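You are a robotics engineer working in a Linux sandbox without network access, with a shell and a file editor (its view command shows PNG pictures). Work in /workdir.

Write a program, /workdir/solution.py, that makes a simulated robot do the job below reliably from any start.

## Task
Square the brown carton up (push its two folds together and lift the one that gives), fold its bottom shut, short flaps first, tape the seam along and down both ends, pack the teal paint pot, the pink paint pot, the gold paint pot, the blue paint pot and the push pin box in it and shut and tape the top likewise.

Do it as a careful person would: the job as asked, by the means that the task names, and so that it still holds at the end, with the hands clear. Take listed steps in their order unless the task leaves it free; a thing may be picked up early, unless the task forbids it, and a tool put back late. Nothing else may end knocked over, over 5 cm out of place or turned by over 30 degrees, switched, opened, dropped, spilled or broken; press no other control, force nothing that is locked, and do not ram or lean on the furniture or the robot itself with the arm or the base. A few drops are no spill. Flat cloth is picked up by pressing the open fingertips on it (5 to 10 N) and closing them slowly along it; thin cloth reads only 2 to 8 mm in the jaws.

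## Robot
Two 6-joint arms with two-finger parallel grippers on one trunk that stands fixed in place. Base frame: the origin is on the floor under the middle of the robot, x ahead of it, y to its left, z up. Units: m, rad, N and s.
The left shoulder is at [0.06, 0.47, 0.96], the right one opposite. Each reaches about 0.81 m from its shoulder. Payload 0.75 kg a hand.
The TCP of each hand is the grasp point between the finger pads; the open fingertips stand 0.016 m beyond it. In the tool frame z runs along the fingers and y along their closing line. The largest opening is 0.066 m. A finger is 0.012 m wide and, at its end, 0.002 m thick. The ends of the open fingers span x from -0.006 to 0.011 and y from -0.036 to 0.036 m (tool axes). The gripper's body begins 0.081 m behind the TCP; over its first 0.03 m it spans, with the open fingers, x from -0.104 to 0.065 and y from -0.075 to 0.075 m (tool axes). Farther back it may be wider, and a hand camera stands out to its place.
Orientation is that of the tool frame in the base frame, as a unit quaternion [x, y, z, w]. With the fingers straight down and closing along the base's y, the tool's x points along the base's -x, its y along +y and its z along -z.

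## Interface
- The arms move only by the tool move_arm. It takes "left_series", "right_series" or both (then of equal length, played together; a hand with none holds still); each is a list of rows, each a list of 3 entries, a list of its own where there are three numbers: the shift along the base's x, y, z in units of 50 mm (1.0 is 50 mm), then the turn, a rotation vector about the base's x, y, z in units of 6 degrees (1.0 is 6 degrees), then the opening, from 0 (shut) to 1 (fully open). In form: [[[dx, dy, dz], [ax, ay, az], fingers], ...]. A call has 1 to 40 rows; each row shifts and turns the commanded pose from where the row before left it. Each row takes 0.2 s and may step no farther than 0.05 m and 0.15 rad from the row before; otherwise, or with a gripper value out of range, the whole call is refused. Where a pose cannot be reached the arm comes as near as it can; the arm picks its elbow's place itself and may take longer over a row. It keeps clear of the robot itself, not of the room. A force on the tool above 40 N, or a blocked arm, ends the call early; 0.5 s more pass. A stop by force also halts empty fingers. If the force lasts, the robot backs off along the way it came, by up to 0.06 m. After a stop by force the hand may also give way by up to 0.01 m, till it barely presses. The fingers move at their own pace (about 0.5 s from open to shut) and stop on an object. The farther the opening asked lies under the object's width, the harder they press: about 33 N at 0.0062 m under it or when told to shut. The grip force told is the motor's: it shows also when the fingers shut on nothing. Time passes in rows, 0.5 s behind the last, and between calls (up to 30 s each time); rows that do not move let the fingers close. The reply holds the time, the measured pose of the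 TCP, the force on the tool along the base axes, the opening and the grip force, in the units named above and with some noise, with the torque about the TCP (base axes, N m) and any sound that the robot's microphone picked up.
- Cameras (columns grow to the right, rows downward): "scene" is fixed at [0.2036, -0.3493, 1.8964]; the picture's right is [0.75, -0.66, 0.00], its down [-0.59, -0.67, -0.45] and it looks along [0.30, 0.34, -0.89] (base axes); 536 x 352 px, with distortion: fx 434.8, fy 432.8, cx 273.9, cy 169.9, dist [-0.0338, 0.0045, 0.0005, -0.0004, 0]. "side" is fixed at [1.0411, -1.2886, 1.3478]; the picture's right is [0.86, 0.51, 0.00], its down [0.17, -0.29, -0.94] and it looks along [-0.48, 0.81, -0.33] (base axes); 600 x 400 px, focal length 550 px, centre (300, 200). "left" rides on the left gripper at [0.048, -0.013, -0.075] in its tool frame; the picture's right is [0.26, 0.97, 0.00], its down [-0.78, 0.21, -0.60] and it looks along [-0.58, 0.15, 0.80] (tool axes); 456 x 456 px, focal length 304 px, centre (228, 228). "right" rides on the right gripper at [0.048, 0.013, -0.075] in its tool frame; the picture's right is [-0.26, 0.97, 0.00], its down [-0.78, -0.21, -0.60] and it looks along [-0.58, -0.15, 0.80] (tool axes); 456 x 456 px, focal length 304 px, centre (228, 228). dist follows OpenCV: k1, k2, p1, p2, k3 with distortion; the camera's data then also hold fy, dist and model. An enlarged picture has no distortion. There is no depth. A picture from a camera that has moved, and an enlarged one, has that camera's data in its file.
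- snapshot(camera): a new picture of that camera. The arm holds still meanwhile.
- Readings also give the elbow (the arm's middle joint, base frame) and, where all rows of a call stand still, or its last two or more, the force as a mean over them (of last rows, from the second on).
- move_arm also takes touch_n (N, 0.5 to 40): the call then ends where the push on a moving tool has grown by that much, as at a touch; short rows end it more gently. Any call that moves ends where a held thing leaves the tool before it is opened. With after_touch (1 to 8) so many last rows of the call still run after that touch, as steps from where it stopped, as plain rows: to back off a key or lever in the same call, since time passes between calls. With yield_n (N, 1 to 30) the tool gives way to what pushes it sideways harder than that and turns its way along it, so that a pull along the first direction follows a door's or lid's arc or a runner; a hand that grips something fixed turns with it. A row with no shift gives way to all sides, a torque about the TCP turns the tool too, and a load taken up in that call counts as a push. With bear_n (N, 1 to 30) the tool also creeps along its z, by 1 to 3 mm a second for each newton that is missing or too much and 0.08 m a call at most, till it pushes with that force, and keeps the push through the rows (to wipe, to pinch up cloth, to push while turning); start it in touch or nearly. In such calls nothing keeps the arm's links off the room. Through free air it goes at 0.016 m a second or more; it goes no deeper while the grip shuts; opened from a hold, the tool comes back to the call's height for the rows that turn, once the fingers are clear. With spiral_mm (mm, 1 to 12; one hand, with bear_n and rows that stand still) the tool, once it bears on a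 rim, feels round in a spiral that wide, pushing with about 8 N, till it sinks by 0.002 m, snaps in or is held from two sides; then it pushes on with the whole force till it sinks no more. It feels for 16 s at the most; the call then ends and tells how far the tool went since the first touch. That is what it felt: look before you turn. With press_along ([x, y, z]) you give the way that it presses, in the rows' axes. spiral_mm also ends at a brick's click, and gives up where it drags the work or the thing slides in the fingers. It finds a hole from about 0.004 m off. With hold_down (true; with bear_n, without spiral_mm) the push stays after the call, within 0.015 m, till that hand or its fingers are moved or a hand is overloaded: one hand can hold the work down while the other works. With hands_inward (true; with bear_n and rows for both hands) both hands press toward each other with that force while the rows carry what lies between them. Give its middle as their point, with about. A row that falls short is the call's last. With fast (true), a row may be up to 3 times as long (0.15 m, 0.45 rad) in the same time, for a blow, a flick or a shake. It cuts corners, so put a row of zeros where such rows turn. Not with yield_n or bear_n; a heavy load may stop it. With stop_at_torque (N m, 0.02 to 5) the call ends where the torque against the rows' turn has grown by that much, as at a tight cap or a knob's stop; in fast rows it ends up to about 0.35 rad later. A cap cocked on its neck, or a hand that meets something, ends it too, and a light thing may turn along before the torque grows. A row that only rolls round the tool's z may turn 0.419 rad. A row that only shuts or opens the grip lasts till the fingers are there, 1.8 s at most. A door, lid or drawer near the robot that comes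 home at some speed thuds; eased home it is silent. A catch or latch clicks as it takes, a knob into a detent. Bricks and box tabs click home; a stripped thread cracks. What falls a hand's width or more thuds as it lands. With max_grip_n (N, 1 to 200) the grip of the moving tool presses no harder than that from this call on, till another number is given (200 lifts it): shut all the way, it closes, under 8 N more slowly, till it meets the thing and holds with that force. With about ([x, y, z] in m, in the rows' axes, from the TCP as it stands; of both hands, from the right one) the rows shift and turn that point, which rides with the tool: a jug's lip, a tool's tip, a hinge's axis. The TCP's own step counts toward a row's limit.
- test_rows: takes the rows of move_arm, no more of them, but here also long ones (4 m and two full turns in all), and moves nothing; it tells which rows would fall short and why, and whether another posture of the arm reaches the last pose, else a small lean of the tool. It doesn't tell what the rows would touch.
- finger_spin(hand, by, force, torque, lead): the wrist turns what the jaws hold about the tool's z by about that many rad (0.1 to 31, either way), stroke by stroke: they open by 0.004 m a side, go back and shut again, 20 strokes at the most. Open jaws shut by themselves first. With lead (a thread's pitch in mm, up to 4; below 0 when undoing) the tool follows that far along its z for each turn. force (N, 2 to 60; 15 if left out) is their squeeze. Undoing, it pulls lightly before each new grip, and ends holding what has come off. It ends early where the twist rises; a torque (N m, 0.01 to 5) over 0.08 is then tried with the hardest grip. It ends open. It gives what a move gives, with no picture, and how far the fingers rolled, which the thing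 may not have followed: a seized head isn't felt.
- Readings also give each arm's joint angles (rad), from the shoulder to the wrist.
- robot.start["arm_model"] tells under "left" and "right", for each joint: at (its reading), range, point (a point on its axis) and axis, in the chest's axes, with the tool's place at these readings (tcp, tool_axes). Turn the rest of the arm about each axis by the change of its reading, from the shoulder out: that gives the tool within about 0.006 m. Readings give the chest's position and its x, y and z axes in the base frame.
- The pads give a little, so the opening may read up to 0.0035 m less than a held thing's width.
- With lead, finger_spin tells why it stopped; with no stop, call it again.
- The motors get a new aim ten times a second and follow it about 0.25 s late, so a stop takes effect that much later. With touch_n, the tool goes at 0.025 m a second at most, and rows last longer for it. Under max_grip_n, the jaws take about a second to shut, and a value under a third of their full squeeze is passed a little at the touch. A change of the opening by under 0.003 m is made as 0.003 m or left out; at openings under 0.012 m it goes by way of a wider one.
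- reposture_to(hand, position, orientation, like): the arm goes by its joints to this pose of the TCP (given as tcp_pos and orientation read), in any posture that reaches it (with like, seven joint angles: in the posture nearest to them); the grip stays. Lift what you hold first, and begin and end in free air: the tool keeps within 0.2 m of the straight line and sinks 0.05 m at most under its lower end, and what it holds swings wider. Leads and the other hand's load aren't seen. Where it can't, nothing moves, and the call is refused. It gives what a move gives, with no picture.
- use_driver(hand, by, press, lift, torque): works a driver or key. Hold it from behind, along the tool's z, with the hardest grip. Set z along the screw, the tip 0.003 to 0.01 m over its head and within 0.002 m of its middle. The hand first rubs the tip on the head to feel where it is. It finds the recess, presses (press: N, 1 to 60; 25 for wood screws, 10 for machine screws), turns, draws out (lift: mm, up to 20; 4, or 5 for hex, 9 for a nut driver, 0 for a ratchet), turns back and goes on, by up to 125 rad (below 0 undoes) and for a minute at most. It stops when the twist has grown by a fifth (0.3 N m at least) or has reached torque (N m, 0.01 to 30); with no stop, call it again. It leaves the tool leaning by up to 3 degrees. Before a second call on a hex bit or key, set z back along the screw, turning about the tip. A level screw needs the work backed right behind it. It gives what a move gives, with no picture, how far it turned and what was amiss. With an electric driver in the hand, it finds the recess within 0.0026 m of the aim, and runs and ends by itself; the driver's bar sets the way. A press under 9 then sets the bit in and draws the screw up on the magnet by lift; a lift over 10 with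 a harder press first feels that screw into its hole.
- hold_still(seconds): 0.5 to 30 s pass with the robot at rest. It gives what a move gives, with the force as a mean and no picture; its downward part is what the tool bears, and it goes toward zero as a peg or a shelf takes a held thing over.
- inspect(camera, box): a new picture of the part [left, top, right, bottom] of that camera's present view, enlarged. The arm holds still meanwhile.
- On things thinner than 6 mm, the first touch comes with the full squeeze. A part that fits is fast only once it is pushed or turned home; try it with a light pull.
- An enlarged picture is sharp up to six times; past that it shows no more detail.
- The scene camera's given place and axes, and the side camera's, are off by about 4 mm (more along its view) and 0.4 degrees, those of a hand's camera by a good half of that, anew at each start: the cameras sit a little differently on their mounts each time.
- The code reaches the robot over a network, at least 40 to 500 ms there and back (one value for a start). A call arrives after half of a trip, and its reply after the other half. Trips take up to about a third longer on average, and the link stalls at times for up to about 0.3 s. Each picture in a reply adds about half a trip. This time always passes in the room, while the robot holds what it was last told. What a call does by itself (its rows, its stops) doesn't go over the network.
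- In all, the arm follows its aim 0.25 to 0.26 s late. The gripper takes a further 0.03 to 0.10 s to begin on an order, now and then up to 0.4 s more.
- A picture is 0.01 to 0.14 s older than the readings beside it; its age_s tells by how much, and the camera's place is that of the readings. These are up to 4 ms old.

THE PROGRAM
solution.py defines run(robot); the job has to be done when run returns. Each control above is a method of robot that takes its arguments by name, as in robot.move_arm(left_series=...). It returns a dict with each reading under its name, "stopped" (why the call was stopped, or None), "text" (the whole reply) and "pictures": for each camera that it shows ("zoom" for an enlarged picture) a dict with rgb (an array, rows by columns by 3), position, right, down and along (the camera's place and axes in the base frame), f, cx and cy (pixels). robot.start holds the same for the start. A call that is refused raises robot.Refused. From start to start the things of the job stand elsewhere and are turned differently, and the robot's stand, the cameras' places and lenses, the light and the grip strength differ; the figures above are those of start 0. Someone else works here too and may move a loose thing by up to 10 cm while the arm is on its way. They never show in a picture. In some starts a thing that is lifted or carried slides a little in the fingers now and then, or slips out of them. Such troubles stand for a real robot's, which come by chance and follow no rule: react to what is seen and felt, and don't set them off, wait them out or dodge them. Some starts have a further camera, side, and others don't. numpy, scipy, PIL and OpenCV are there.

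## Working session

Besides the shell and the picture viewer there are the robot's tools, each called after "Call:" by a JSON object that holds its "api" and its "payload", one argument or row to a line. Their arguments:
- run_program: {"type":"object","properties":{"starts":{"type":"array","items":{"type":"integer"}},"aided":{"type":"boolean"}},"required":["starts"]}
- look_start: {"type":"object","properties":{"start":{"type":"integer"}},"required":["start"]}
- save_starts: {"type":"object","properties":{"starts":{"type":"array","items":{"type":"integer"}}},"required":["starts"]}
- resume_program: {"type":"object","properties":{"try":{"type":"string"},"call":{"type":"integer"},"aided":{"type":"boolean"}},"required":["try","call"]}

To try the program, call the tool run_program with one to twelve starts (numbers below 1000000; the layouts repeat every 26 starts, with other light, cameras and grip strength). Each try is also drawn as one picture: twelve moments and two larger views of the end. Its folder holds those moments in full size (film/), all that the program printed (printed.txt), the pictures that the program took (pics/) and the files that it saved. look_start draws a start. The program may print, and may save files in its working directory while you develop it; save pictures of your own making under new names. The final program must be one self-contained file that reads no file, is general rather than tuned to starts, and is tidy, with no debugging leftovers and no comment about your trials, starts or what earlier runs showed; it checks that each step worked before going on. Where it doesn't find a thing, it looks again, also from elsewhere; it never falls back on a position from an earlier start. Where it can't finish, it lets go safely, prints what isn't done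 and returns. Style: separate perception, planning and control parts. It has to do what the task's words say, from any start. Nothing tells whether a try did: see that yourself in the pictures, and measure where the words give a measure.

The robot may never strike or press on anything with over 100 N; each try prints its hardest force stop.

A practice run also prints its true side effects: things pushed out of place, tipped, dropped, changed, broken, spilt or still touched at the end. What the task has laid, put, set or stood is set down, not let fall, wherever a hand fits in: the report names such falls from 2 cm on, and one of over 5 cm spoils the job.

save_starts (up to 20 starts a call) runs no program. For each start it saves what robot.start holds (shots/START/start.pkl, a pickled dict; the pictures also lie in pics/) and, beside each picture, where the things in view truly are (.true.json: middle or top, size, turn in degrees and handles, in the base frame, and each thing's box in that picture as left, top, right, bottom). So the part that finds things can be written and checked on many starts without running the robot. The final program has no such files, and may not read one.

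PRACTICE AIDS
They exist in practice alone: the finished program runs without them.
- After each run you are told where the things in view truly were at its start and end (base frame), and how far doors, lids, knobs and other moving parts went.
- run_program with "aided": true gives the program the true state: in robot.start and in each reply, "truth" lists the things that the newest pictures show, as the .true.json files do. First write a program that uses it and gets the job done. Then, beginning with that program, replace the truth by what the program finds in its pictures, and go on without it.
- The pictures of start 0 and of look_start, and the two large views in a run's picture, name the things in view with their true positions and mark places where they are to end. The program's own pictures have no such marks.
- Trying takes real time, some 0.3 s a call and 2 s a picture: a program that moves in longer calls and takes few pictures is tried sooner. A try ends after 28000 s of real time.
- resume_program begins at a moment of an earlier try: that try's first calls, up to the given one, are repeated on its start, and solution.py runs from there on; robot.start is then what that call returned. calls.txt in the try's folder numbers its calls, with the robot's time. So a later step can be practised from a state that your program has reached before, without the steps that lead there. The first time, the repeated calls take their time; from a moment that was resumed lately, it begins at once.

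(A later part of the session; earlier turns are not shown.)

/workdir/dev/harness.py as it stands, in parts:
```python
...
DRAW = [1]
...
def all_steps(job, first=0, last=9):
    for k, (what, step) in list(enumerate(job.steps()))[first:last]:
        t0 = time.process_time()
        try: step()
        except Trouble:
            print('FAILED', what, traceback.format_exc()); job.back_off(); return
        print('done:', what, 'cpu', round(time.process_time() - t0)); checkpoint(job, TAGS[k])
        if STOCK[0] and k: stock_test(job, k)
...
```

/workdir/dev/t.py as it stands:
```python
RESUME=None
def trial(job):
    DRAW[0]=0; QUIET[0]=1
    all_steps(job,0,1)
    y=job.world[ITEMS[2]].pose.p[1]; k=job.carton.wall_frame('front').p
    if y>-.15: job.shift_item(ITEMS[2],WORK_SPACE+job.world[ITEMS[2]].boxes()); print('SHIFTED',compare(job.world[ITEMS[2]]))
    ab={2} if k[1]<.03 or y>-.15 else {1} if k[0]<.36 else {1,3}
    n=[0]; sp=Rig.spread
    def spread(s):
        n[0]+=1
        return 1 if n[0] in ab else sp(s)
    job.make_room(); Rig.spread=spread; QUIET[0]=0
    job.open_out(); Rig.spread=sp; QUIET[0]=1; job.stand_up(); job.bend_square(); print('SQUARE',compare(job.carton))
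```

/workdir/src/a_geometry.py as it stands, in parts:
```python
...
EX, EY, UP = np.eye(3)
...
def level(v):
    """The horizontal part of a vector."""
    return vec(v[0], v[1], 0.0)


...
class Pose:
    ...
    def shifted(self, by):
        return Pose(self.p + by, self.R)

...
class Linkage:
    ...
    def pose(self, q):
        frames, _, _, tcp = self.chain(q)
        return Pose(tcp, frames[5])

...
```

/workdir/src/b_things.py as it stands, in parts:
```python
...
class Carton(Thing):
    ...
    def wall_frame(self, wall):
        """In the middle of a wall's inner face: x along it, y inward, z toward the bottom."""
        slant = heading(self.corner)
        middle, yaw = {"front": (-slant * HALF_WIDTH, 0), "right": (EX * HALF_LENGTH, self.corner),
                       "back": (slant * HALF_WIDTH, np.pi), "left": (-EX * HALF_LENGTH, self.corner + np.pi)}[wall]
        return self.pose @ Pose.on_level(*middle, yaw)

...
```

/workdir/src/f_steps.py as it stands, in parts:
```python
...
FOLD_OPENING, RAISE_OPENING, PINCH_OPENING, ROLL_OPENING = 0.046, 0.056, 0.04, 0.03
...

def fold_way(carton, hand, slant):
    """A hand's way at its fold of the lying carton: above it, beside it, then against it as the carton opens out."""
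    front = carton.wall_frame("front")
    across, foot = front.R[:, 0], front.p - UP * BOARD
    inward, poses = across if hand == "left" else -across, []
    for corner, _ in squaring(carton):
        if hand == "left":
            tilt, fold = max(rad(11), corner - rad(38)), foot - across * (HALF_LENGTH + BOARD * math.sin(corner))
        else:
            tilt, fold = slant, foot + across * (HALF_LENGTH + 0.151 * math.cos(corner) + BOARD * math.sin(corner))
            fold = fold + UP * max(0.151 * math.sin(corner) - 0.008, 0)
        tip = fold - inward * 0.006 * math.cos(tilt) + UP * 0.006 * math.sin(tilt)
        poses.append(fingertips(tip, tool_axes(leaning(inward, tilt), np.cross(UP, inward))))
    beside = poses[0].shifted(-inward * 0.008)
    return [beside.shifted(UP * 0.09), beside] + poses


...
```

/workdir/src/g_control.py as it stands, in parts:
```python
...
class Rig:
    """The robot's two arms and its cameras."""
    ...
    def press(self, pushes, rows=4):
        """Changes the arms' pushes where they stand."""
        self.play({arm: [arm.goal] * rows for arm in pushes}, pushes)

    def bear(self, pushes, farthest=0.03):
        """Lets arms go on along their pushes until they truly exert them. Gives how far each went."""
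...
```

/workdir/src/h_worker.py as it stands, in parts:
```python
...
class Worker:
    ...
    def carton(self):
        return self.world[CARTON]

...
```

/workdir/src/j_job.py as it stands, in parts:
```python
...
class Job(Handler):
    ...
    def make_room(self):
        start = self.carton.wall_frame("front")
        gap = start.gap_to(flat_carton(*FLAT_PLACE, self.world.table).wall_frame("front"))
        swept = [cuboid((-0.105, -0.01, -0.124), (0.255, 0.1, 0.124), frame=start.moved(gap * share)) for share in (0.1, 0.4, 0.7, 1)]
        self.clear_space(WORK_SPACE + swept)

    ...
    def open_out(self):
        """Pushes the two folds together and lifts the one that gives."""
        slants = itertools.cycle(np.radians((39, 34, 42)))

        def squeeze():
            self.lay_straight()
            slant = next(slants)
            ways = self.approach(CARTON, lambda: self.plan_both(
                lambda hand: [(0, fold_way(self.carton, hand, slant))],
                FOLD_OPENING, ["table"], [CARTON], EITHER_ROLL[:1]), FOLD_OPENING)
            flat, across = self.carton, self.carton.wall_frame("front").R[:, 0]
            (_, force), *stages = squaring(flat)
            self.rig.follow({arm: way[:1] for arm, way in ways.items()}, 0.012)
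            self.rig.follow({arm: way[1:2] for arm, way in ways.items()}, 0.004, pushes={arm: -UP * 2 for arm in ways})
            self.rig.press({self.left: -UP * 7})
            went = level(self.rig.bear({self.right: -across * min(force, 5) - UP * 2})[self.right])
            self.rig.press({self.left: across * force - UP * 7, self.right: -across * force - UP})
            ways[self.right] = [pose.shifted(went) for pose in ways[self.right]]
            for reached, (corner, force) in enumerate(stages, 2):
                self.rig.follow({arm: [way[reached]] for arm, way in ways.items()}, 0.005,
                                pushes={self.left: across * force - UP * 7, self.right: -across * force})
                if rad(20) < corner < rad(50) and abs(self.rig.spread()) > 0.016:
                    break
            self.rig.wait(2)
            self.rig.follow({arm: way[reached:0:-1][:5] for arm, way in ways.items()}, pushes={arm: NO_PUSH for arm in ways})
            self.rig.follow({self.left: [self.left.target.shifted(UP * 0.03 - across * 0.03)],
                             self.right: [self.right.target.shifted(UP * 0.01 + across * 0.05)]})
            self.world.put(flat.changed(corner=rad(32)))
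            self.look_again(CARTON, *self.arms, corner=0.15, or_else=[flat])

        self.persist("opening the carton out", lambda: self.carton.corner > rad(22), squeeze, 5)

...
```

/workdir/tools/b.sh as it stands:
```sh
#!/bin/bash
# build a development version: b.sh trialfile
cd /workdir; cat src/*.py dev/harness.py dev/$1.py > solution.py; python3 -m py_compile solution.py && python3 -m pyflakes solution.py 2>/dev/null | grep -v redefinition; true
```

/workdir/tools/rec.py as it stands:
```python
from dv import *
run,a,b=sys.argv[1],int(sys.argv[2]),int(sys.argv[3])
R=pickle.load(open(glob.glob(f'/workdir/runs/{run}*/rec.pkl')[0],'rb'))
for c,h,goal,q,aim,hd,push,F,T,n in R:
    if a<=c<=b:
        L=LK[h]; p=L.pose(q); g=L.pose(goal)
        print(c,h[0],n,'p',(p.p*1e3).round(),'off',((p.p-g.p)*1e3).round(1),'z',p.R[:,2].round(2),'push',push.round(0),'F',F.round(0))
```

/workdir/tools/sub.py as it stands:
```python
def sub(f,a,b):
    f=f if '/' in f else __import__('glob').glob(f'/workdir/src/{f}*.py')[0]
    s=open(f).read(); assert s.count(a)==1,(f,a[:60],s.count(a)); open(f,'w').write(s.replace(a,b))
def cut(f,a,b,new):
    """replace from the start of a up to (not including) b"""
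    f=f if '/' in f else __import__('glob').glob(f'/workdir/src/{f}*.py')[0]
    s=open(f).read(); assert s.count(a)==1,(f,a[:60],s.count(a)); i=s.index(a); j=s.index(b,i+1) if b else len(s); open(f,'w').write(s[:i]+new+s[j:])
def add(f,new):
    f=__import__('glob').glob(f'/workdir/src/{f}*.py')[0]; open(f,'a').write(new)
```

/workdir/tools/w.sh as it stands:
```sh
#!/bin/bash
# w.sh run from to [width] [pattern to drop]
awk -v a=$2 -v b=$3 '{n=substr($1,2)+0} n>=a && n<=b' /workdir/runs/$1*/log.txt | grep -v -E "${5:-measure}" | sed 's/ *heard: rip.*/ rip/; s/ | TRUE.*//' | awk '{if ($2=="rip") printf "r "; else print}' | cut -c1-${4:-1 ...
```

```bash
cd /workdir && for r in runs/165_*; do echo == $r; grep -E "span|lay_str|SQUARE|SHIFTED|trouble|Error|Trouble|EST corner" $r/log.txt | awk '/span/{printf "%s/%s ", $3, substr($5,4); next} /measure/{if (!m) printf "[est %s] ", $9; m=1; next} {m=0; print ""; print}' | cut -c1-170; done
```

```text
== runs/165_start167

#80 > lay_straight  | TRUE lW=2
[est 2.0] 14.0/2 2.2/7 0.9/15 1.0/28 
#117 > lay_straight  | TRUE lW=6 rW=6
[est 5.6] 8.2/6 7.5/9 5.8/19 4.6/31 5.1/43 
#141 > lay_straight  | TRUE lW=12 rW=12
[est 11.6] 1.9/12 1.2/13 1.3/18 -1.3/31 0.1/43 0.4/56 2.2/56 2.5/39 
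#168 > lay_straight  | TRUE lW=20 rW=20
[est 19.7] 2.9/20 1.5/21 1.6/21 1.2/29 0.3/44 -0.2/57 1.8/66 2.1/46 
#196 > lay_straight  | TRUE lW=22 rW=22
[est 22.0] 2.5/22 -1.2/24 -1.2/25 -0.4/29 0.1/43 0.8/55 2.5/67 5.5/55 
#257 SQUARE EST corner 89.3 bB=-7 lT=-1 front 339.0 -64.1 866.1 yaw -57.1 | TRUE bB=-6 lT=-1 lW=89 rW=89 front ([0.336, -0.066, 0.864], -57.0, 90)
== runs/165_start184

#53 SHIFTED EST gold paint pot 481.5 -343.9 739.5 yaw -70.2 TRUE ([0.482, -0.341, 0.76], -165.0, 0, True)

#67 > lay_straight  | TRUE lW=2
[est 2.0] 13.9/2 5.5/6 5.1/15 5.4/28 6.9/40 
#105 > lay_straight  | TRUE lW=8 rW=8
[est 7.4] 10.6/8 6.7/11 5.1/20 3.9/32 7.7/41 6.7/55 7.4/68 8.2/54 
#170 SQUARE EST corner 88.8 bB=-5 lT=-2 rT=-2 front 342.6 -59.5 863.5 yaw -56.6 | TRUE bB=-4 lT=-1 lW=88 rW=88 front ([0.34, -0.06, 0.864], -56.0, 90)
== runs/165_start187

#70 > lay_straight  | TRUE lW=2
[est 2.0] 3.2/2 1.5/6 1.8/14 1.8/27 4.2/40 
#112 > lay_straight  | TRUE lW=8 rW=8
[est 7.9] 9.4/8 6.6/10 4.5/18 4.2/31 6.1/42 5.3/57 4.4/70 6.5/54 
#174 SQUARE EST corner 88.5 bB=-7 lT=-1 front 338.3 -62.2 864.1 yaw -56.5 | TRUE bB=-8 lT=-1 lW=88 rW=88 front ([0.334, -0.063, 0.864], -56.0, 90)
== runs/165_start190

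#61 > lay_straight  | TRUE lW=2
[est 2.0] 16.7/2 5.8/6 5.3/15 5.0/27 
#100 > lay_straight  | TRUE lW=4 rW=4
[est 4.4] 10.3/4 5.9/8 6.2/17 4.7/30 6.1/42 4.3/57 5.0/69 6.6/55 
#162 SQUARE EST corner 89.2 bB=4 lT=-1 front 340.7 -60.2 864.5 yaw -57.6 | TRUE bB=-10 lT=-1 lW=89 rW=89 front ([0.339, -0.065, 0.864], -58.0, 90)
```

```bash
cd /workdir && grep -E "span" runs/165_start187/log.txt | tail -8 | cut -c1-90; python3 tools/rec.py 165_start187 119 136 | grep " r " | cut -c1-110; echo; grep -E "span" runs/164_start182/log.txt | head -8 | tail -3| cut -c1-90;  n=$(grep -E "span" runs/164_start182/log.txt | head -1 | cut -d' ' -f1 | tr -d '#'); python3 tools/rec.py 164_start182 $n $((n+12)) | grep " r " | cut -c1-110; tools/w.sh 165_start167 160 200 140 "span" | head -20
```

```text
#123      span 9.4 TRUE lW=8 rW=8 [0.444, 0.101, 0.742] 0
#130      span 6.6 TRUE lW=10 rW=10 [0.443, 0.11, 0.742] 0
#131      span 4.5 TRUE lW=18 rW=18 [0.444, 0.108, 0.742] 0
#132      span 4.2 TRUE lW=31 rW=31 [0.444, 0.107, 0.742] 0
#133      span 6.1 TRUE lW=42 rW=42 [0.444, 0.107, 0.743] 0
#134      span 5.3 TRUE lW=57 rW=57 [0.443, 0.107, 0.744] 1
#135      span 4.4 TRUE lW=70 rW=70 [0.444, 0.109, 0.746] 1
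#136      span 6.5 TRUE lW=54 rW=54 [0.445, 0.117, 0.784] 20
122 r 8 p [ 414. -168.  762.] off [-1.3 -1.  -2.2] z [ 0.05  0.53 -0.85] push [0. 0. 0.] F [-5. -2.  4.]
123 r 2 p [ 417. -160.  761.] off [ 0.4 -1.4 -3.6] z [ 0.05  0.53 -0.85] push [-0. -0. -2.] F [-5. -5.  2.]
125 r 4 p [ 415. -156.  762.] off [-1.6  2.9 -2.4] z [ 0.05  0.53 -0.85] push [ 0.  4. -2.] F [-2. -1. -1.]
126 r 1 p [ 417. -152.  763.] off [0.3 3.4 0.7] z [ 0.05  0.54 -0.84] push [ 0.  4. -2.] F [-4. -4.  3.]
127 r 1 p [ 416. -151.  761.] off [-0.7  2.6 -0.2] z [ 0.05  0.54 -0.84] push [ 0.  4. -2.] F [-5. -5.  3.]
128 r 1 p [ 417. -150.  759.] off [-0.1  0.8 -1.2] z [ 0.05  0.53 -0.84] push [ 0.  4. -2.] F [-6. -6.  4.]
129 r 4 p [ 418. -151.  759.] off [ 0.8  0.6 -1.7] z [ 0.06  0.53 -0.85] push [ 0.  4. -1.] F [ 0. -3. -0.]
130 r 1 p [ 418. -149.  765.] off [0.6 1.6 0. ] z [ 0.05  0.53 -0.85] push [ 0.  4. -0.] F [ 2. -2. -4.]
131 r 5 p [ 420. -146.  788.] off [1.9 1.3 2.8] z [ 0.06  0.54 -0.84] push [ 1.  9. -0.] F [-2. -9. -4.]
132 r 7 p [ 421. -134.  818.] off [1.8 1.6 3.8] z [ 0.07  0.54 -0.84] push [ 1.  7. -0.] F [-1. -6. -3.]
133 r 8 p [ 422. -117.  844.] off [ 0.3 -2.5 -0.6] z [ 0.07  0.53 -0.84] push [ 0.  3. -0.] F [-1. -3. -4.]
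134 r 8 p [425. -87. 871.] off [-0.  -0.3  1.8] z [ 0.07  0.54 -0.84] push [ 0.  3. -0.] F [-4. -7. -1.]
135 r 8 p [427. -53. 888.] off [-0.4  1.3  1.7] z [ 0.07  0.54 -0.84] push [ 0.  3. -0.] F [-6. -8.  1.]
136 r 9 p [430. -10. 899.] off [-1.6  2.8  3.7] z [ 0.07  0.55 -0.83] push [ 0.  3. -0.] F [-6. -7. -1.]

#101      span 1.5 TRUE lW=54 rW=54 [0.446, 0.1, 0.743] 0
#102      span 3.1 TRUE lW=68 rW=68 [0.447, 0.102, 0.744] 1
#103      span 3.8 TRUE lW=85 rW=85 [0.448, 0.105, 0.745] 2
92 r 2 p [ 422. -179.  757.] off [ 2.7 -7.6 -0.4] z [ 0.09  0.62 -0.78] push [-0. -0. -2.] F [-6. -4.  4.]
94 r 4 p [ 417. -169.  758.] off [-2.5  2.6  0.6] z [ 0.08  0.62 -0.78] push [ 1.  5. -2.] F [-3. -5.  3.]
95 r 1 p [ 418. -168.  756.] off [-1.7  1.5  0.1] z [ 0.08  0.62 -0.78] push [ 1.  5. -2.] F [-5. -6.  6.]
96 r 4 p [ 418. -168.  757.] off [-1.6  1.8  0.5] z [ 0.08  0.62 -0.78] push [ 1.  9. -1.] F [-4. -9. -3.]
97 r 3 p [ 420. -167.  770.] off [-0.3  1.3  0.3] z [ 0.08  0.62 -0.78] push [ 2. 15. -0.] F [ -2. -13.  -4.]
98 r 5 p [ 422. -164.  792.] off [1.2 0.6 1.3] z [ 0.08  0.63 -0.78] push [ 2. 15. -0.] F [ -4. -13.  -4.]
99 r 7 p [ 422. -152.  822.] off [-0.1  1.4  2.1] z [ 0.08  0.63 -0.77] push [ 1.  9. -0.] F [-2. -8. -2.]
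100 r 8 p [ 427. -136.  848.] off [ 2.  -3.4 -1.9] z [ 0.08  0.62 -0.78] push [ 0.  3. -0.] F [-1. -6. -5.]
101 r 8 p [ 428. -107.  874.] off [-0.3 -1.6 -0.8] z [ 0.09  0.62 -0.78] push [ 0.  3. -0.] F [-1. -4. -4.]
102 r 8 p [434. -73. 892.] off [ 1.9 -0.6  0.8] z [ 0.08  0.63 -0.77] push [ 0.  3. -0.] F [-7. -9.  2.]
103 r 9 p [437. -30. 903.] off [-0.2  1.9  3.3] z [ 0.08  0.63 -0.77] push [ 0.  3. -0.] F [-8. -8.  2.]
#168    measure share 0.91 of 220 EST corner 19.7  front 457.1 106.6 745.5 yaw -96.2
#168    measure share 0.91 of 220 EST corner 19.6  front 457.1 106.6 745.5 yaw -96.2
#168 > lay_straight 
#173    measure share 0.92 of 299 EST corner 19.7  front 457.5 106.8 745.5 yaw -96.2
#196    measure share 0.91 of 211 EST corner 22.0  front 460.5 107.7 745.5 yaw -95.9
#196    measure share 0.91 of 211 EST corner 21.9  front 460.5 107.7 745.5 yaw -95.8
#196 > lay_straight 
```

```bash
cd /workdir && PYTHONPATH=$PYTHONPATH:tools python3 - <<'E'
from sub import *
sub('j','''            went = level(self.rig.bear({self.right: -across * min(force, 5) - UP * 2})[self.right])
            self.rig.press({self.left: across * force - UP * 7, self.right: -across * force - UP})
            ways[self.right] = [pose.shifted(went) for pose in ways[self.right]]
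''','''            if flat.corner < rad(3.5):
                went = level(self.rig.bear({self.right: -across * 5 - UP * 2})[self.right])
                ways[self.right] = [pose.shifted(went) for pose in ways[self.right]]
            self.rig.press({self.left: across * force - UP * 7, self.right: -across * force - UP})
''')
E
sed -i 's/^    job.open_out(); Rig.spread=sp.*/    job.open_out(); Rig.spread=sp/' dev/t.py; sed -i 's/^    if y>-.15: job.shift_item.*//' dev/t.py; tools/b.sh t
```

```text
(no output)
```

Call:
{"api": "run_program", "payload": {
  "starts": [187,167],
  "aided": true
}}

```text
start 187: the program ran to its end; ended at 272 s after 134 calls; force stops 0; side effects: none; picture: runs/166_start187/film.png
truly, at the start (base frame, m): brown carton middle [0.475, 0.01, 0.742], turned -105.0 degrees; teal paint pot middle [0.555, 0.215, 0.76], turned -73.0 degrees; brown carton inside top [0.434, 0.021, 0.818], turned -105.0 degrees; pink paint pot middle [0.674, 0.346, 0.76], turned -45.0 degrees; gold paint pot middle [0.657, -0.217, 0.76], turned -73.0 degrees; blue paint pot middle [0.7, -0.296, 0.76], turned -94.0 degrees; push pin box middle [0.381, 0.287, 0.757], turned -58.0 degrees; brown carton left bottom flap middle [0.404, 0.061, 0.748], turned to 0.0 degrees (shut 90.0, open 0.0); brown carton front bottom flap middle [0.392, 0.033, 0.742], turned to 0.0 degrees (shut 90.0, open 0.0); brown carton left wall middle [0.483, 0.039, 0.748], turned to 2.0 degrees (shut 90.0, open 0.0); brown carton left top flap middle [0.562, 0.017, 0.748], turned to 0.0 degrees (shut 90.0, open 0.0); brown carton front top flap middle [0.558, -0.013, 0.742], turned to 0.0 degrees (shut 90.0, open 0.0); brown carton back bottom flap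 middle [0.352, -0.111, 0.751], turned to 0.0 degrees (shut 90.0, open 0.0); brown carton back wall middle [0.435, -0.134, 0.751], turned to 178.0 degrees (shut 90.0, open 0.0); brown carton right bottom flap middle [0.348, -0.141, 0.744], turned to -0.0 degrees (shut 90.0, open 0.0); red tape gun middle [0.551, -0.427, 0.769], turned 3.0 degrees
truly, at the end (base frame, m): brown carton middle [0.447, 0.105, 0.742], turned -96.0 degrees; teal paint pot middle [0.548, 0.379, 0.76], turned -73.0 degrees; brown carton inside top [0.405, 0.11, 0.818], turned -96.0 degrees; pink paint pot middle [0.674, 0.346, 0.76], turned -45.0 degrees; gold paint pot middle [0.657, -0.217, 0.76], turned -73.0 degrees; blue paint pot middle [0.7, -0.296, 0.76], turned -94.0 degrees; push pin box middle [0.323, 0.353, 0.757], turned -59.0 degrees; brown carton left wall middle [0.451, 0.141, 0.775], turned to 22.9 degrees (shut 90.0, open 0.0); brown carton right wall middle [0.427, -0.069, 0.771], turned to 22.9 degrees (shut 90.0, open 0.0); brown carton left bottom flap middle [0.369, 0.151, 0.775], turned to 0.0 degrees (shut 90.0, open 0.0); brown carton left top flap middle [0.533, 0.132, 0.775], turned to 0.0 degrees (shut 90.0, open 0.0); brown carton right bottom flap middle [0.345, -0.059, 0.771], turned to 0.1 degrees (shut 90.0, open 0.0); brown carton right top flap middle [0.509, -0.078, 0.771], turned to 0.1 degrees (shut 90.0, open 0.0); brown carton back wall middle [0.431, -0.032, 0.804], turned to 157.1 degrees (shut 90.0, open 0.0); brown carton front bottom flap middle [0.361, 0.115, 0.742], turned to 0.0 degrees (shut 90.0, open 0.0); brown carton front top flap middle [0.533, 0.095, 0.742], turned to 0.1 degrees (shut 90.0, open 0.0)
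truly, parts that move: brown carton left bottom flap turns from 90 (shut) to 0 (open) degrees: 0 at the start, 0 to 0 on the way, 0 at the end; brown carton front bottom flap turns from 90 (shut) to 0 (open) degrees: 0 at the start, 0 to 0 on the way, 0 at the end; brown carton left wall turns from 90 (shut) to 0 (open) degrees: 2 at the start, 2 to 68 on the way, 22.9 at the end; brown carton left top flap turns from 90 (shut) to 0 (open) degrees: 0 at the start, 0 to 0 on the way, 0 at the end; brown carton front top flap turns from 90 (shut) to 0 (open) degrees: 0 at the start, 0 to 0.1 on the way, 0.1 at the end; brown carton back bottom flap turns from 90 (shut) to 0 (open) degrees: 0 at the start, 0 to 0 on the way, 0 at the end; brown carton back wall turns from 90 (shut) to 0 (open) degrees: 178 at the start, 112 to 178 on the way, 157.1 at the end; brown carton right bottom flap turns from 90 (shut) to 0 (open) degrees: -0 at the start, -0 to 0.1 on the way, 0.1 at the end

start 167: the program ran to its end; ended at 362 s after 217 calls; force stops 0; side effects: none; picture: runs/166_start167/film.png
truly, at the start (base frame, m): brown carton middle [0.475, 0.103, 0.742], turned -114.0 degrees; teal paint pot middle [0.639, 0.226, 0.76], turned -95.0 degrees; brown carton inside top [0.437, 0.12, 0.818], turned -114.0 degrees; pink paint pot middle [0.696, 0.321, 0.76], turned -73.0 degrees; gold paint pot middle [0.643, -0.222, 0.76], turned -96.0 degrees; blue paint pot middle [0.589, -0.3, 0.76], turned -108.0 degrees; push pin box middle [0.5, 0.282, 0.757], turned -117.0 degrees; brown carton left bottom flap middle [0.412, 0.164, 0.748], turned to 0.0 degrees (shut 90.0, open 0.0); brown carton right bottom flap middle [0.327, -0.028,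 0.744], turned to -0.0 degrees (shut 90.0, open 0.0); brown carton back bottom flap middle [0.336, 0.001, 0.751], turned to 0.0 degrees (shut 90.0, open 0.0); brown carton back wall middle [0.415, -0.034, 0.751], turned to 178.0 degrees (shut 90.0, open 0.0); brown carton front bottom flap middle [0.396, 0.138, 0.742], turned to 0.0 degrees (shut 90.0, open 0.0); brown carton left wall middle [0.487, 0.131, 0.748], turned to 2.0 degrees (shut 90.0, open 0.0); brown carton back top flap middle [0.494, -0.069, 0.751], turned to 0.0 degrees (shut 90.0, open 0.0); brown carton left top flap middle [0.563, 0.098, 0.748], turned to 0.0 degrees (shut 90.0, open 0.0); brown carton front top flap middle [0.554, 0.068, 0.742], turned to 0.0 degrees (shut 90.0, open 0.0)
truly, at the end (base frame, m): brown carton middle [0.448, 0.098, 0.742], turned -94.0 degrees; teal paint pot middle [0.329, 0.352, 0.76], turned -60.0 degrees; brown carton inside top [0.406, 0.101, 0.818], turned -94.0 degrees; pink paint pot middle [0.696, 0.321, 0.76], turned -73.0 degrees; gold paint pot middle [0.376, -0.373, 0.76], turned -95.0 degrees; blue paint pot middle [0.589, -0.3, 0.76], turned -108.0 degrees; push pin box middle [0.578, 0.33, 0.757], turned -117.0 degrees; brown carton left wall middle [0.451, 0.134, 0.774], turned to 22.5 degrees (shut 90.0, open 0.0); brown carton left top flap middle [0.533, 0.128, 0.774], turned to 0.0 degrees (shut 90.0, open 0.0); brown carton left bottom flap middle [0.368, 0.14, 0.774], turned to 0.0 degrees (shut 90.0, open 0.0); brown carton right wall middle [0.435, -0.077, 0.771], turned to 22.5 degrees (shut 90.0, open 0.0); brown carton right bottom flap middle [0.353, -0.07, 0.771], turned to 0.0 degrees (shut 90.0, open 0.0); brown carton back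 wall middle [0.438, -0.04, 0.803], turned to 157.5 degrees (shut 90.0, open 0.0); brown carton right top flap middle [0.517, -0.082, 0.771], turned to 0.0 degrees (shut 90.0, open 0.0); brown carton front top flap middle [0.534, 0.092, 0.742], turned to 0.1 degrees (shut 90.0, open 0.0); brown carton front bottom flap middle [0.362, 0.104, 0.742], turned to 0.0 degrees (shut 90.0, open 0.0)
truly, parts that move: brown carton left bottom flap turns from 90 (shut) to 0 (open) degrees: 0 at the start, 0 to 0 on the way, 0 at the end; brown carton right bottom flap turns from 90 (shut) to 0 (open) degrees: -0 at the start, -0 to -0 on the way, 0 at the end; brown carton back bottom flap turns from 90 (shut) to 0 (open) degrees: 0 at the start, 0 to 0 on the way, 0 at the end; brown carton back wall turns from 90 (shut) to 0 (open) degrees: 178 at the start, 113.4 to 178 on the way, 157.5 at the end; brown carton front bottom flap turns from 90 (shut) to 0 (open) degrees: 0 at the start, 0 to 0.1 on the way, 0 at the end; brown carton left wall turns from 90 (shut) to 0 (open) degrees: 2 at the start, 2 to 66.6 on the way, 22.5 at the end; brown carton back top flap turns from 90 (shut) to 0 (open) degrees: 0 at the start, 0 to 0 on the way, 0 at the end; brown carton left top flap turns from 90 (shut) to 0 (open) degrees: 0 at the start, 0 to 0 on the way, 0 at the end
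```

```bash
cd /workdir && for r in runs/166_*; do echo == $r; grep -E "span|lay_str|SQUARE|SHIFTED|trouble|Error|Trouble|EST corner" $r/log.txt | awk '/span/{printf "%s/%s ", $3, substr($5,4); next} /measure/{if (!m) printf "[est %s] ", $9; m=1; next} {m=0; print ""; print}' | cut -c1-170; done; cat > dev/t.py <<'E'
RESUME=('164_start184','over')
def trial(job):
    DRAW[0]=0; QUIET[0]=1
    all_steps(job,5,6)
E
tools/b.sh t; ls runs/164_start184/cp_*
```

```text
== runs/166_start167

#77 > lay_straight  | TRUE lW=2
[est 2.0] 11.9/2 3.2/6 3.0/15 2.6/28 
#118 > lay_straight  | TRUE lW=4 rW=4
[est 3.9] 6.4/4 -3.0/11 -4.6/20 -5.2/31 1.8/38 
#140 > lay_straight  | TRUE lW=14 rW=14
[est 13.6] 8.1/14 2.1/16 1.4/16 1.3/21 5.6/32 4.8/50 7.3/61 8.0/41 
#165 > lay_straight  | TRUE lW=20 rW=20
[est 19.2] 9.8/20 5.3/20 5.4/20 4.6/20 3.8/20 0.7/20 0.4/20 2.0/20 
#191 > lay_straight  | TRUE lW=19 rW=19
[est 18.9] 1.3/19 -3.4/20 -3.5/20 -3.0/29 -2.6/42 -0.3/54 1.0/67 2.1/57 
== runs/166_start187

#69 > lay_straight  | TRUE lW=2
[est 2.0] 15.7/2 5.6/6 5.4/14 6.2/27 8.1/39 
#108 > lay_straight  | TRUE lW=8 rW=8
[est 7.7] 5.9/8 -1.2/10 -1.6/18 -1.5/30 1.2/40 1.0/56 1.1/68 2.9/55 
runs/164_start184/cp_bottom_282.pkl
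runs/164_start184/cp_btaped_462.pkl
runs/164_start184/cp_over_491.pkl
runs/164_start184/cp_square_121.pkl
runs/164_start184/cp_surveyed_33.pkl
```

```bash
cd /workdir && PYTHONPATH=$PYTHONPATH:tools python3 - <<'E'
from sub import *
sub('j','''            if flat.corner < rad(3.5):
                went = level(self.rig.bear({self.right: -across * 5 - UP * 2})[self.right])
                ways[self.right] = [pose.shifted(went) for pose in ways[self.right]]
            self.rig.press({self.left: across * force - UP * 7, self.right: -across * force - UP})
''','''            went = level(self.rig.bear({self.right: -across * min(force, 5) - UP * 2})[self.right])
            self.rig.press({self.left: across * force - UP * 7, self.right: -across * force - UP})
            ways[self.right] = [pose.shifted(went) for pose in ways[self.right]]
''')
sub('j','''        slants = itertools.cycle(np.radians((39, 34, 42)))

''','')
sub('j','''            slant = next(slants)
''','')
sub('j','''                lambda hand: [(0, fold_way(self.carton, hand, slant))],
                FOLD_OPENING, ["table"]''','''                lambda hand: [(0, fold_way(self.carton, hand))], FOLD_OPENING, ["table"]''')
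sub('f','def fold_way(carton, hand, slant):','def fold_way(carton, hand):')
sub('f','tilt, fold = slant, foot','tilt, fold = rad(39), foot')
E
cp dev/t.py dev/t_pack.py; cat > dev/t.py <<'E'
RESUME=[('166_start187','surveyed'),('166_start167','surveyed')]
def trial(job):
    DRAW[0]=0; QUIET[0]=1
    k=job.carton.wall_frame('front').p
    ab={2} if k[1]<.03 else {1,3}
    n=[0]; sp=Rig.spread
    def spread(s):
        n[0]+=1
        return 1 if n[0] in ab else sp(s)
    job.make_room(); Rig.spread=spread; QUIET[0]=0
    job.open_out(); Rig.spread=sp
E
tools/b.sh t; ls runs/166_*/cp_*
```

```text
runs/166_start167/cp_surveyed_31.pkl
runs/166_start187/cp_surveyed_35.pkl
```

Call:
{"api": "resume_program", "payload": {
  "try": "166_start187",
  "call": 35,
  "aided": true
}}

```text
start 187: the program ran to its end; ended at 310 s after 133 calls; force stops 0; side effects: none; picture: runs/167_start187/film.png
truly, at the start (base frame, m): brown carton middle [0.475, 0.01, 0.742], turned -105.0 degrees; teal paint pot middle [0.555, 0.215, 0.76], turned -73.0 degrees; brown carton inside top [0.434, 0.021, 0.818], turned -105.0 degrees; pink paint pot middle [0.674, 0.346, 0.76], turned -45.0 degrees; gold paint pot middle [0.657, -0.217, 0.76], turned -73.0 degrees; blue paint pot middle [0.7, -0.296, 0.76], turned -94.0 degrees; push pin box middle [0.381, 0.287, 0.757], turned -58.0 degrees; brown carton left bottom flap middle [0.404, 0.061, 0.748], turned to 0.0 degrees (shut 90.0, open 0.0); brown carton front bottom flap middle [0.392, 0.033, 0.742], turned to 0.0 degrees (shut 90.0, open 0.0); brown carton left wall middle [0.483, 0.039, 0.748], turned to 2.0 degrees (shut 90.0, open 0.0); brown carton left top flap middle [0.562, 0.017, 0.748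], turned to 0.0 degrees (shut 90.0, open 0.0); brown carton front top flap middle [0.558, -0.013, 0.742], turned to 0.0 degrees (shut 90.0, open 0.0); brown carton back bottom flap middle [0.352, -0.111, 0.751], turned to 0.0 degrees (shut 90.0, open 0.0); brown carton back wall middle [0.435, -0.134, 0.751], turned to 178.0 degrees (shut 90.0, open 0.0); brown carton right bottom flap middle [0.348, -0.141, 0.744], turned to -0.0 degrees (shut 90.0, open 0.0); red tape gun middle [0.551, -0.427, 0.769], turned 3.0 degrees
truly, at the end (base frame, m): brown carton middle [0.451, 0.103, 0.742], turned -95.0 degrees; teal paint pot middle [0.549, 0.38, 0.76], turned -73.0 degrees; brown carton inside top [0.409, 0.106, 0.818], turned -95.0 degrees; pink paint pot middle [0.674, 0.346, 0.76], turned -45.0 degrees; gold paint pot middle [0.657, -0.217, 0.76], turned -73.0 degrees; blue paint pot middle [0.7, -0.296, 0.76], turned -94.0 degrees; push pin box middle [0.325, 0.355, 0.757], turned -58.0 degrees; brown carton left wall middle [0.454, 0.14, 0.775], turned to 23.6 degrees (shut 90.0, open 0.0); brown carton right wall middle [0.436, -0.071, 0.772], turned to 23.6 degrees (shut 90.0, open 0.0); brown carton left bottom flap middle [0.372, 0.147, 0.775], turned to 0.0 degrees (shut 90.0, open 0.0); brown carton left top flap middle [0.536, 0.133, 0.775], turned to 0.0 degrees (shut 90.0, open 0.0); brown carton right bottom flap middle [0.354, -0.064, 0.772], turned to 0.1 degrees (shut 90.0, open 0.0); brown carton right top flap middle [0.518, -0.078, 0.772], turned to 0.0 degrees (shut 90.0, open 0.0); brown carton back wall middle [0.439, -0.034, 0.806], turned to 156.4 degrees (shut 90.0, open 0.0); brown carton front bottom flap middle [0.365, 0.11, 0.742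], turned to 0.1 degrees (shut 90.0, open 0.0); brown carton front top flap middle [0.537, 0.096, 0.742], turned to 0.2 degrees (shut 90.0, open 0.0)
truly, parts that move: brown carton left bottom flap turns from 90 (shut) to 0 (open) degrees: 0 at the start, 0 to 0 on the way, 0 at the end; brown carton front bottom flap turns from 90 (shut) to 0 (open) degrees: 0 at the start, 0 to 0.1 on the way, 0.1 at the end; brown carton left wall turns from 90 (shut) to 0 (open) degrees: 2 at the start, 2 to 68.3 on the way, 23.6 at the end; brown carton left top flap turns from 90 (shut) to 0 (open) degrees: 0 at the start, 0 to 0 on the way, 0 at the end; brown carton front top flap turns from 90 (shut) to 0 (open) degrees: 0 at the start, 0 to 0.2 on the way, 0.2 at the end; brown carton back bottom flap turns from 90 (shut) to 0 (open) degrees: 0 at the start, 0 to 0 on the way, 0 at the end; brown carton back wall turns from 90 (shut) to 0 (open) degrees: 178 at the start, 111.7 to 178 on the way, 156.4 at the end; brown carton right bottom flap turns from 90 (shut) to 0 (open) degrees: -0 at the start, -0 to 0.1 on the way, 0.1 at the end
```

Call:
{"api": "resume_program", "payload": {
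  "try": "166_start167",
  "call": 31,
  "aided": true
}}

```text
start 167: the program ran to its end; ended at 367 s after 191 calls; force stops 0; side effects: none; picture: runs/168_start167/film.png
truly, at the start (base frame, m): brown carton middle [0.475, 0.103, 0.742], turned -114.0 degrees; teal paint pot middle [0.639, 0.226, 0.76], turned -95.0 degrees; brown carton inside top [0.437, 0.12, 0.818], turned -114.0 degrees; pink paint pot middle [0.696, 0.321, 0.76], turned -73.0 degrees; gold paint pot middle [0.643, -0.222, 0.76], turned -96.0 degrees; blue paint pot middle [0.589, -0.3, 0.76], turned -108.0 degrees; push pin box middle [0.5, 0.282, 0.757], turned -117.0 degrees; brown carton left bottom flap middle [0.412, 0.164, 0.748], turned to 0.0 degrees (shut 90.0, open 0.0); brown carton right bottom flap middle [0.327, -0.028, 0.744], turned to -0.0 degrees (shut 90.0, open 0.0); brown carton back bottom flap middle [0.336, 0.001, 0.751], turned to 0.0 degrees (shut 90.0, open 0.0); brown carton back wall middle [0.415, -0.034, 0.751], turned to 178.0 degrees (shut 90.0, open 0.0); brown carton front bottom flap middle [0.396, 0.138, 0.742], turned to 0.0 degrees (shut 90.0, open 0.0); brown carton left wall middle [0.487, 0.131, 0.748], turned to 2.0 degrees (shut 90.0, open 0.0); brown carton back top flap middle [0.494, -0.069, 0.751], turned to 0.0 degrees (shut 90.0, open 0.0); brown carton left top flap middle [0.563, 0.098, 0.748], turned to 0.0 degrees (shut 90.0, open 0.0); brown carton front top flap middle [0.554, 0.068, 0.742], turned to 0.0 degrees (shut 90.0, open 0.0)
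truly, at the end (base frame, m): brown carton middle [0.455, 0.108, 0.742], turned -94.0 degrees; teal paint pot middle [0.326, 0.353, 0.76], turned -59.0 degrees; brown carton inside top [0.413, 0.111, 0.818], turned -94.0 degrees; pink paint pot middle [0.696, 0.321, 0.76], turned -73.0 degrees; gold paint pot middle [0.375, -0.373, 0.76], turned -95.0 degrees; blue paint pot middle [0.589, -0.3, 0.76], turned -108.0 degrees; push pin box middle [0.577, 0.33, 0.757], turned -117.0 degrees; brown carton left wall middle [0.458, 0.145, 0.775], turned to 23.0 degrees (shut 90.0, open 0.0); brown carton left top flap middle [0.54, 0.139, 0.775], turned to 0.0 degrees (shut 90.0, open 0.0); brown carton left bottom flap middle [0.376, 0.15, 0.775], turned to 0.0 degrees (shut 90.0, open 0.0); brown carton right wall middle [0.444, -0.067, 0.771], turned to 23.0 degrees (shut 90.0, open 0.0); brown carton right bottom flap middle [0.361, -0.061, 0.771], turned to -0.0 degrees (shut 90.0, open 0.0); brown carton back wall middle [0.446, -0.03, 0.804], turned to 157.0 degrees (shut 90.0, open 0.0); brown carton right top flap middle [0.526, -0.072, 0.771], turned to 0.0 degrees (shut 90.0, open 0.0); brown carton front top flap middle [0.541, 0.102, 0.742], turned to 0.1 degrees (shut 90.0, open 0.0); brown carton front bottom flap middle [0.369, 0.114, 0.742], turned to 0.1 degrees (shut 90.0, open 0.0)
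truly, parts that move: brown carton left bottom flap turns from 90 (shut) to 0 (open) degrees: 0 at the start, 0 to 0 on the way, 0 at the end; brown carton right bottom flap turns from 90 (shut) to 0 (open) degrees: -0 at the start, -0 to -0 on the way, -0 at the end; brown carton back bottom flap turns from 90 (shut) to 0 (open) degrees: 0 at the start, 0 to 0 on the way, 0 at the end; brown carton back wall turns from 90 (shut) to 0 (open) degrees: 178 at the start, 113.9 to 178 on the way, 157 at the end; brown carton front bottom flap turns from 90 (shut) to 0 (open) degrees: 0 at the start, 0 to 0.2 on the way, 0.1 at the end; brown carton left wall turns from 90 (shut) to 0 (open) degrees: 2 at the start, 2 to 66.1 on the way, 23 at the end; brown carton back top flap turns from 90 (shut) to 0 (open) degrees: 0 at the start, 0 to 0 on the way, 0 at the end; brown carton left top flap turns from 90 (shut) to 0 (open) degrees: 0 at the start, 0 to 0 on the way, 0 at the end
```

```bash
cd /workdir && for r in runs/16[78]_*; do echo == $r; grep -E "span|lay_str|SQUARE|SHIFTED|trouble|Error|Trouble|EST corner|end, cpu" $r/log.txt | awk '/span/{printf "%s/%s/%s ", $3, substr($5,4),$NF; next} /measure/{if (!m) printf "[est %s] ", $9; m=1; next} {m=0; print ""; print}' | cut -c1-170; done
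```

```text
== runs/167_start187

#70 > lay_straight  | TRUE lW=2
[est 2.0] 14.7/2/0 4.7/6/0 4.7/14/0 5.9/26/0 7.6/39/0 
#108 > lay_straight  | TRUE lW=7 rW=7
[est 7.5] 6.4/7/0 4.5/9/0 3.4/18/0 1.9/31/0 2.6/43/0 1.2/58/0 3.2/66/4 4.9/46/24 
#136 > lay_straight  | TRUE lW=22 rW=22
[est 21.9] 10.9/22/0 5.8/23/0 6.0/23/0 6.0/29/0 7.0/42/0 7.7/56/1 9.0/68/1 9.5/49/21 
#168 end, cpu 5.2 TRUE lW=24 rW=24
== runs/168_start167

#78 > lay_straight  | TRUE lW=2
[est 2.0] 16.3/2/0 6.0/7/0 5.6/16/0 4.7/28/0 
#117 > lay_straight  | TRUE lW=6 rW=6
[est 5.6] 7.8/6/0 4.2/10/0 3.8/18/0 2.0/31/0 4.5/41/1 
#140 > lay_straight  | TRUE lW=10 rW=10
[est 9.7] 5.8/10/0 3.9/12/0 2.1/20/0 0.4/32/0 3.6/42/1 2.5/56/1 3.6/65/4 3.8/44/25 
#170 > lay_straight  | TRUE lW=21 rW=21
[est 20.2] 1.9/21/0 -1.1/23/0 -1.3/23/0 -2.4/31/0 -0.8/42/1 0.4/56/1 0.9/65/4 3.9/46/23 
#196 > lay_straight  | TRUE lW=22 rW=22
[est 21.6] 1.2/22/0 -1.1/23/0 -1.2/23/0 -0.8/29/0 -1.5/44/0 -2.8/58/0 -1.2/66/3 2.5/48/22 
#222 end, cpu 7.3 TRUE lW=23 rW=23
```

```bash
cd /workdir && sed -i 's/lambda: self.carton.corner > rad(22), squeeze, 5/lambda: self.carton.corner > rad(20), squeeze, 5/' src/j_job.py && cp dev/t_pack.py dev/t.py && tools/b.sh t && grep -n "def open_out" -A36 src/j_job.py | cut -d- -f2- | head -14
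```

```text
45:    def open_out(self):
        """Pushes the two folds together and lifts the one that gives."""
        def squeeze():
            self.lay_straight()
            ways = self.approach(CARTON, lambda: self.plan_both(
                lambda hand: [(0, fold_way(self.carton, hand))], FOLD_OPENING, ["table"], [CARTON], EITHER_ROLL[:1]), FOLD_OPENING)
            flat, across = self.carton, self.carton.wall_frame("front").R[:, 0]
            (_, force), *stages = squaring(flat)
            self.rig.follow({arm: way[:1] for arm, way in ways.items()}, 0.012)
            self.rig.follow({arm: way[1:2] for arm, way in ways.items()}, 0.004, pushes={arm: -UP * 2 for arm in ways})
            self.rig.press({self.left: -UP * 7})
            went = level(self.rig.bear({self.right: -across * min(force, 5) - UP * 2})[self.right])
            self.rig.press({self.left: across * force - UP * 7, self.right: -across * force - UP})
            ways[self.right] = [pose.shifted(went) for pose in ways[self.right]]
```

Call:
{"api": "resume_program", "payload": {
  "try": "164_start184",
  "call": 491,
  "aided": true
}}

```text
start 184: the program ran to its end; ended at 1247 s after 239 calls; force stops 0; side effects: none; picture: runs/169_start184/film.png
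truly, at the start (base frame, m): brown carton middle [0.451, 0.098, 0.742], turned -80.0 degrees; teal paint pot middle [0.703, 0.213, 0.76], turned -116.0 degrees; brown carton inside top [0.409, 0.091, 0.818], turned -80.0 degrees; pink paint pot middle [0.598, 0.367, 0.76], turned -60.0 degrees; gold paint pot middle [0.68, -0.13, 0.76], turned -95.0 degrees; blue paint pot middle [0.653, -0.288, 0.76], turned -70.0 degrees; push pin box middle [0.525, 0.275, 0.757], turned -87.0 degrees; brown carton back bottom flap middle [0.392, -0.065, 0.751], turned to 0.0 degrees (shut 90.0, open 0.0); brown carton right bottom flap middle [0.401, -0.094, 0.744], turned to -0.0 degrees (shut 90.0, open 0.0); brown carton left bottom flap middle [0.364, 0.113, 0.748], turned to 0.0 degrees (shut 90.0, open 0.0); brown carton left wall middle [0.445, 0.128, 0.748], turned to 2.0 degrees (shut 90.0, open 0.0); brown carton front bottom flap middle [0.366, 0.083, 0.742], turned to 0.0 degrees (shut 90.0, open 0.0); brown carton back wall middle [0.477, -0.05, 0.751], turned to 178.0 degrees (shut 90.0, open 0.0); brown carton right wall middle [0.482, -0.079, 0.744], turned to 2.0 degrees (shut 90.0, open 0.0); brown carton left top flap middle [0.526, 0.142, 0.748], turned to 0.0 degrees (shut 90.0, open 0.0); brown carton front top flap middle [0.536, 0.113, 0.742], turned to 0.0 degrees (shut 90.0, open 0.0)
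truly, at the end (base frame, m): brown carton middle [0.397, -0.075, 0.79], turned -180.0 degrees; teal paint pot middle [0.474, -0.034, 0.767], turned -156.0 degrees; brown carton inside top [0.397, 0.002, 0.748], turned -180.0 degrees; pink paint pot middle [0.317, -0.034, 0.767], turned 135.0 degrees; gold paint pot middle [0.474, 0.037, 0.767], turned -73.0 degrees; blue paint pot middle [0.315, 0.035, 0.767], turned 48.0 degrees; push pin box middle [0.393, -0.01, 0.764], turned 49.0 degrees; brown carton back top flap middle [0.394, 0.095, 0.873], turned to -24.9 degrees (shut 90.0, open 0.0); brown carton front top flap middle [0.398, -0.091, 0.872], turned to -25.5 degrees (shut 90.0, open 0.0); brown carton right top flap middle [0.289, 0.001, 0.872], turned to 0.1 degrees (shut 90.0, open 0.0); brown carton left top flap middle [0.503, 0.003, 0.872], turned to -0.9 degrees (shut 90.0, open 0.0); brown carton back wall middle [0.394, 0.079, 0.79], turned to 91.0 degrees (shut 90.0, open 0.0); brown carton right wall middle [0.289, 0.001, 0.79], turned to 89.0 degrees (shut 90.0, open 0.0); brown carton left wall middle [0.502, 0.003, 0.79], turned to 89.0 degrees (shut 90.0, open 0.0); brown carton back bottom flap middle [0.394, 0.041, 0.742], turned to 90.0 degrees (shut 90.0, open 0.0); brown carton front bottom flap middle [0.397, -0.037, 0.742], turned to 90.0 degrees (shut 90.0, open 0.0)
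truly, parts that move: brown carton back bottom flap turns from 90 (shut) to 0 (open) degrees: 0 at the start, -11.9 to 90.3 on the way, 90 at the end; brown carton right bottom flap turns from 90 (shut) to 0 (open) degrees: -0 at the start, -0 to 137.2 on the way, 89.7 at the end; brown carton left bottom flap turns from 90 (shut) to 0 (open) degrees: 0 at the start, 0 to 137.3 on the way, 89.7 at the end; brown carton left wall turns from 90 (shut) to 0 (open) degrees: 2 at the start, 2 to 135 on the way, 89 at the end; brown carton front bottom flap turns from 90 (shut) to 0 (open) degrees: 0 at the start, -3.4 to 90.3 on the way, 90 at the end; brown carton back wall turns from 90 (shut) to 0 (open) degrees: 178 at the start, 45 to 178 on the way, 91 at the end; brown carton right wall turns from 90 (shut) to 0 (open) degrees: 2 at the start, 2 to 135 on the way, 89 at the end; brown carton left top flap turns from 90 (shut) to 0 (open) degrees: 0 at the start, -1.3 to 0 on the way, -0.9 at the end
```

```bash
cd /workdir && cut -c1-110 runs/169_*/log.txt | sed 's/ | TRUE.*//' | head -30; tools/w.sh 164_start185 60 70 170; tools/w.sh 164_start185 826 850 170 | head; python3 tools/lat2.py 164_ | awk '{m=0; for(i=6;i<=NF;i++) if ($i ~ /^-?[0-9]+$/ && $(i-1)!="w" && ($i>11||$i<-11)) m=1; if (m) print}' | cut -c1-150
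```

```text
#491 > fold_pair  
#504      drive 1.6 [0.0, 0.0] TRUE bB=90 fB=90 fT=-1 lW=89 rW=89 [0.402, -0.075, 0.79] -180.0 90
#506      drive 2.4 [1.4, 1.5] TRUE bB=90 bT=-6 fB=90 fT=-7 lW=89 rW=89 [0.401, -0.074, 0.79] -179.0 90
#508      drive 2.8 [3.4, 3.4] TRUE bB=90 bT=-15 fB=90 fT=-15 lW=89 rW=89 [0.399, -0.075, 0.79] -179.0 90
#509      drive 2.4 [3.4, 3.4] TRUE bB=90 bT=-24 fB=90 fT=-25 lW=89 rW=89 [0.399, -0.075, 0.79] -179.0 90
#510      drive 1.2 [3.4, 3.4] TRUE bB=90 bT=-33 fB=90 fT=-34 lW=89 rW=89 [0.398, -0.075, 0.79] -179.0 90
#515      drive 4.8 [4.9, 3.2] TRUE bB=90 bT=-48 fB=90 fT=-47 lW=89 rW=89 [0.397, -0.075, 0.79] -179.0 90
#520 > put_in teal paint pot
#521 > shift_item teal paint pot 
#535 > put_in teal paint pot
#545 hold 21.1 0.8 30.9 -39.2 -144.0 10.9 49.7 0
#558 > nudge teal paint pot
#570 > put_in pink paint pot
#583 hold 21.3 0.9 28.5 58.3 -138.6 -16.0 49.3 0
#596 > nudge pink paint pot
#607 > put_in gold paint pot
#608 > shift_item gold paint pot 
#624 > put_in gold paint pot
#637 hold 18.1 0.2 30.1 40.4 -149.8 -9.3 49.3 0
#651 > nudge gold paint pot
#663 > put_in blue paint pot
#677 hold 19.5 0.1 30.1 0.3 -154.8 0.1 49.3 0
#690 > nudge blue paint pot
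#703 > put_in push pin box
#717 hold 11.1 1.3 28.0 -119.4 -120.4 15.2 48.3 0
#730 done: packing cpu 22
#730 == checkpoint packed
#730 end, cpu 22.3 TRUE bB=90 bT=-25 fB=90 fT=-26 lW=89 rW=89
#64 > back_off 
#831 > back_off 
#839 > take_stock 
#847 stock EST corner 87.7 bT=-23 bB=90 fT=-22 fB=90 lB=90 rT=-3 rB=90 front 393.8 -74.2 792.9 yaw 179.9
#847 > put_in gold paint pot
164_170 336 (( | start 2 wall 5 7 | top 15 13 13 sw 4/-0 | 2nd 6 5 3 | w 19
164_184 336 (( | start 4 wall -2 -4 0 1 | top 14 5 3 sw 0/0 | 2nd 10 5 4 2 | w 23
164_185 369 (( | start 2 wall 8 6 6 6 | top 21 15 19 sw 3/-0 | 2nd 4 5 5 6 | w 20
164_185 1115 (( | start 2 wall 4 2 2 7 | top 14 12 15 sw 2/-0 | 2nd 1 0 0 4 | w 20
164_188 332 (( | start 1 wall 8 11 11 | top 15 13 13 sw 3/-0 | 2nd -1 1 1 2 | w 19
```

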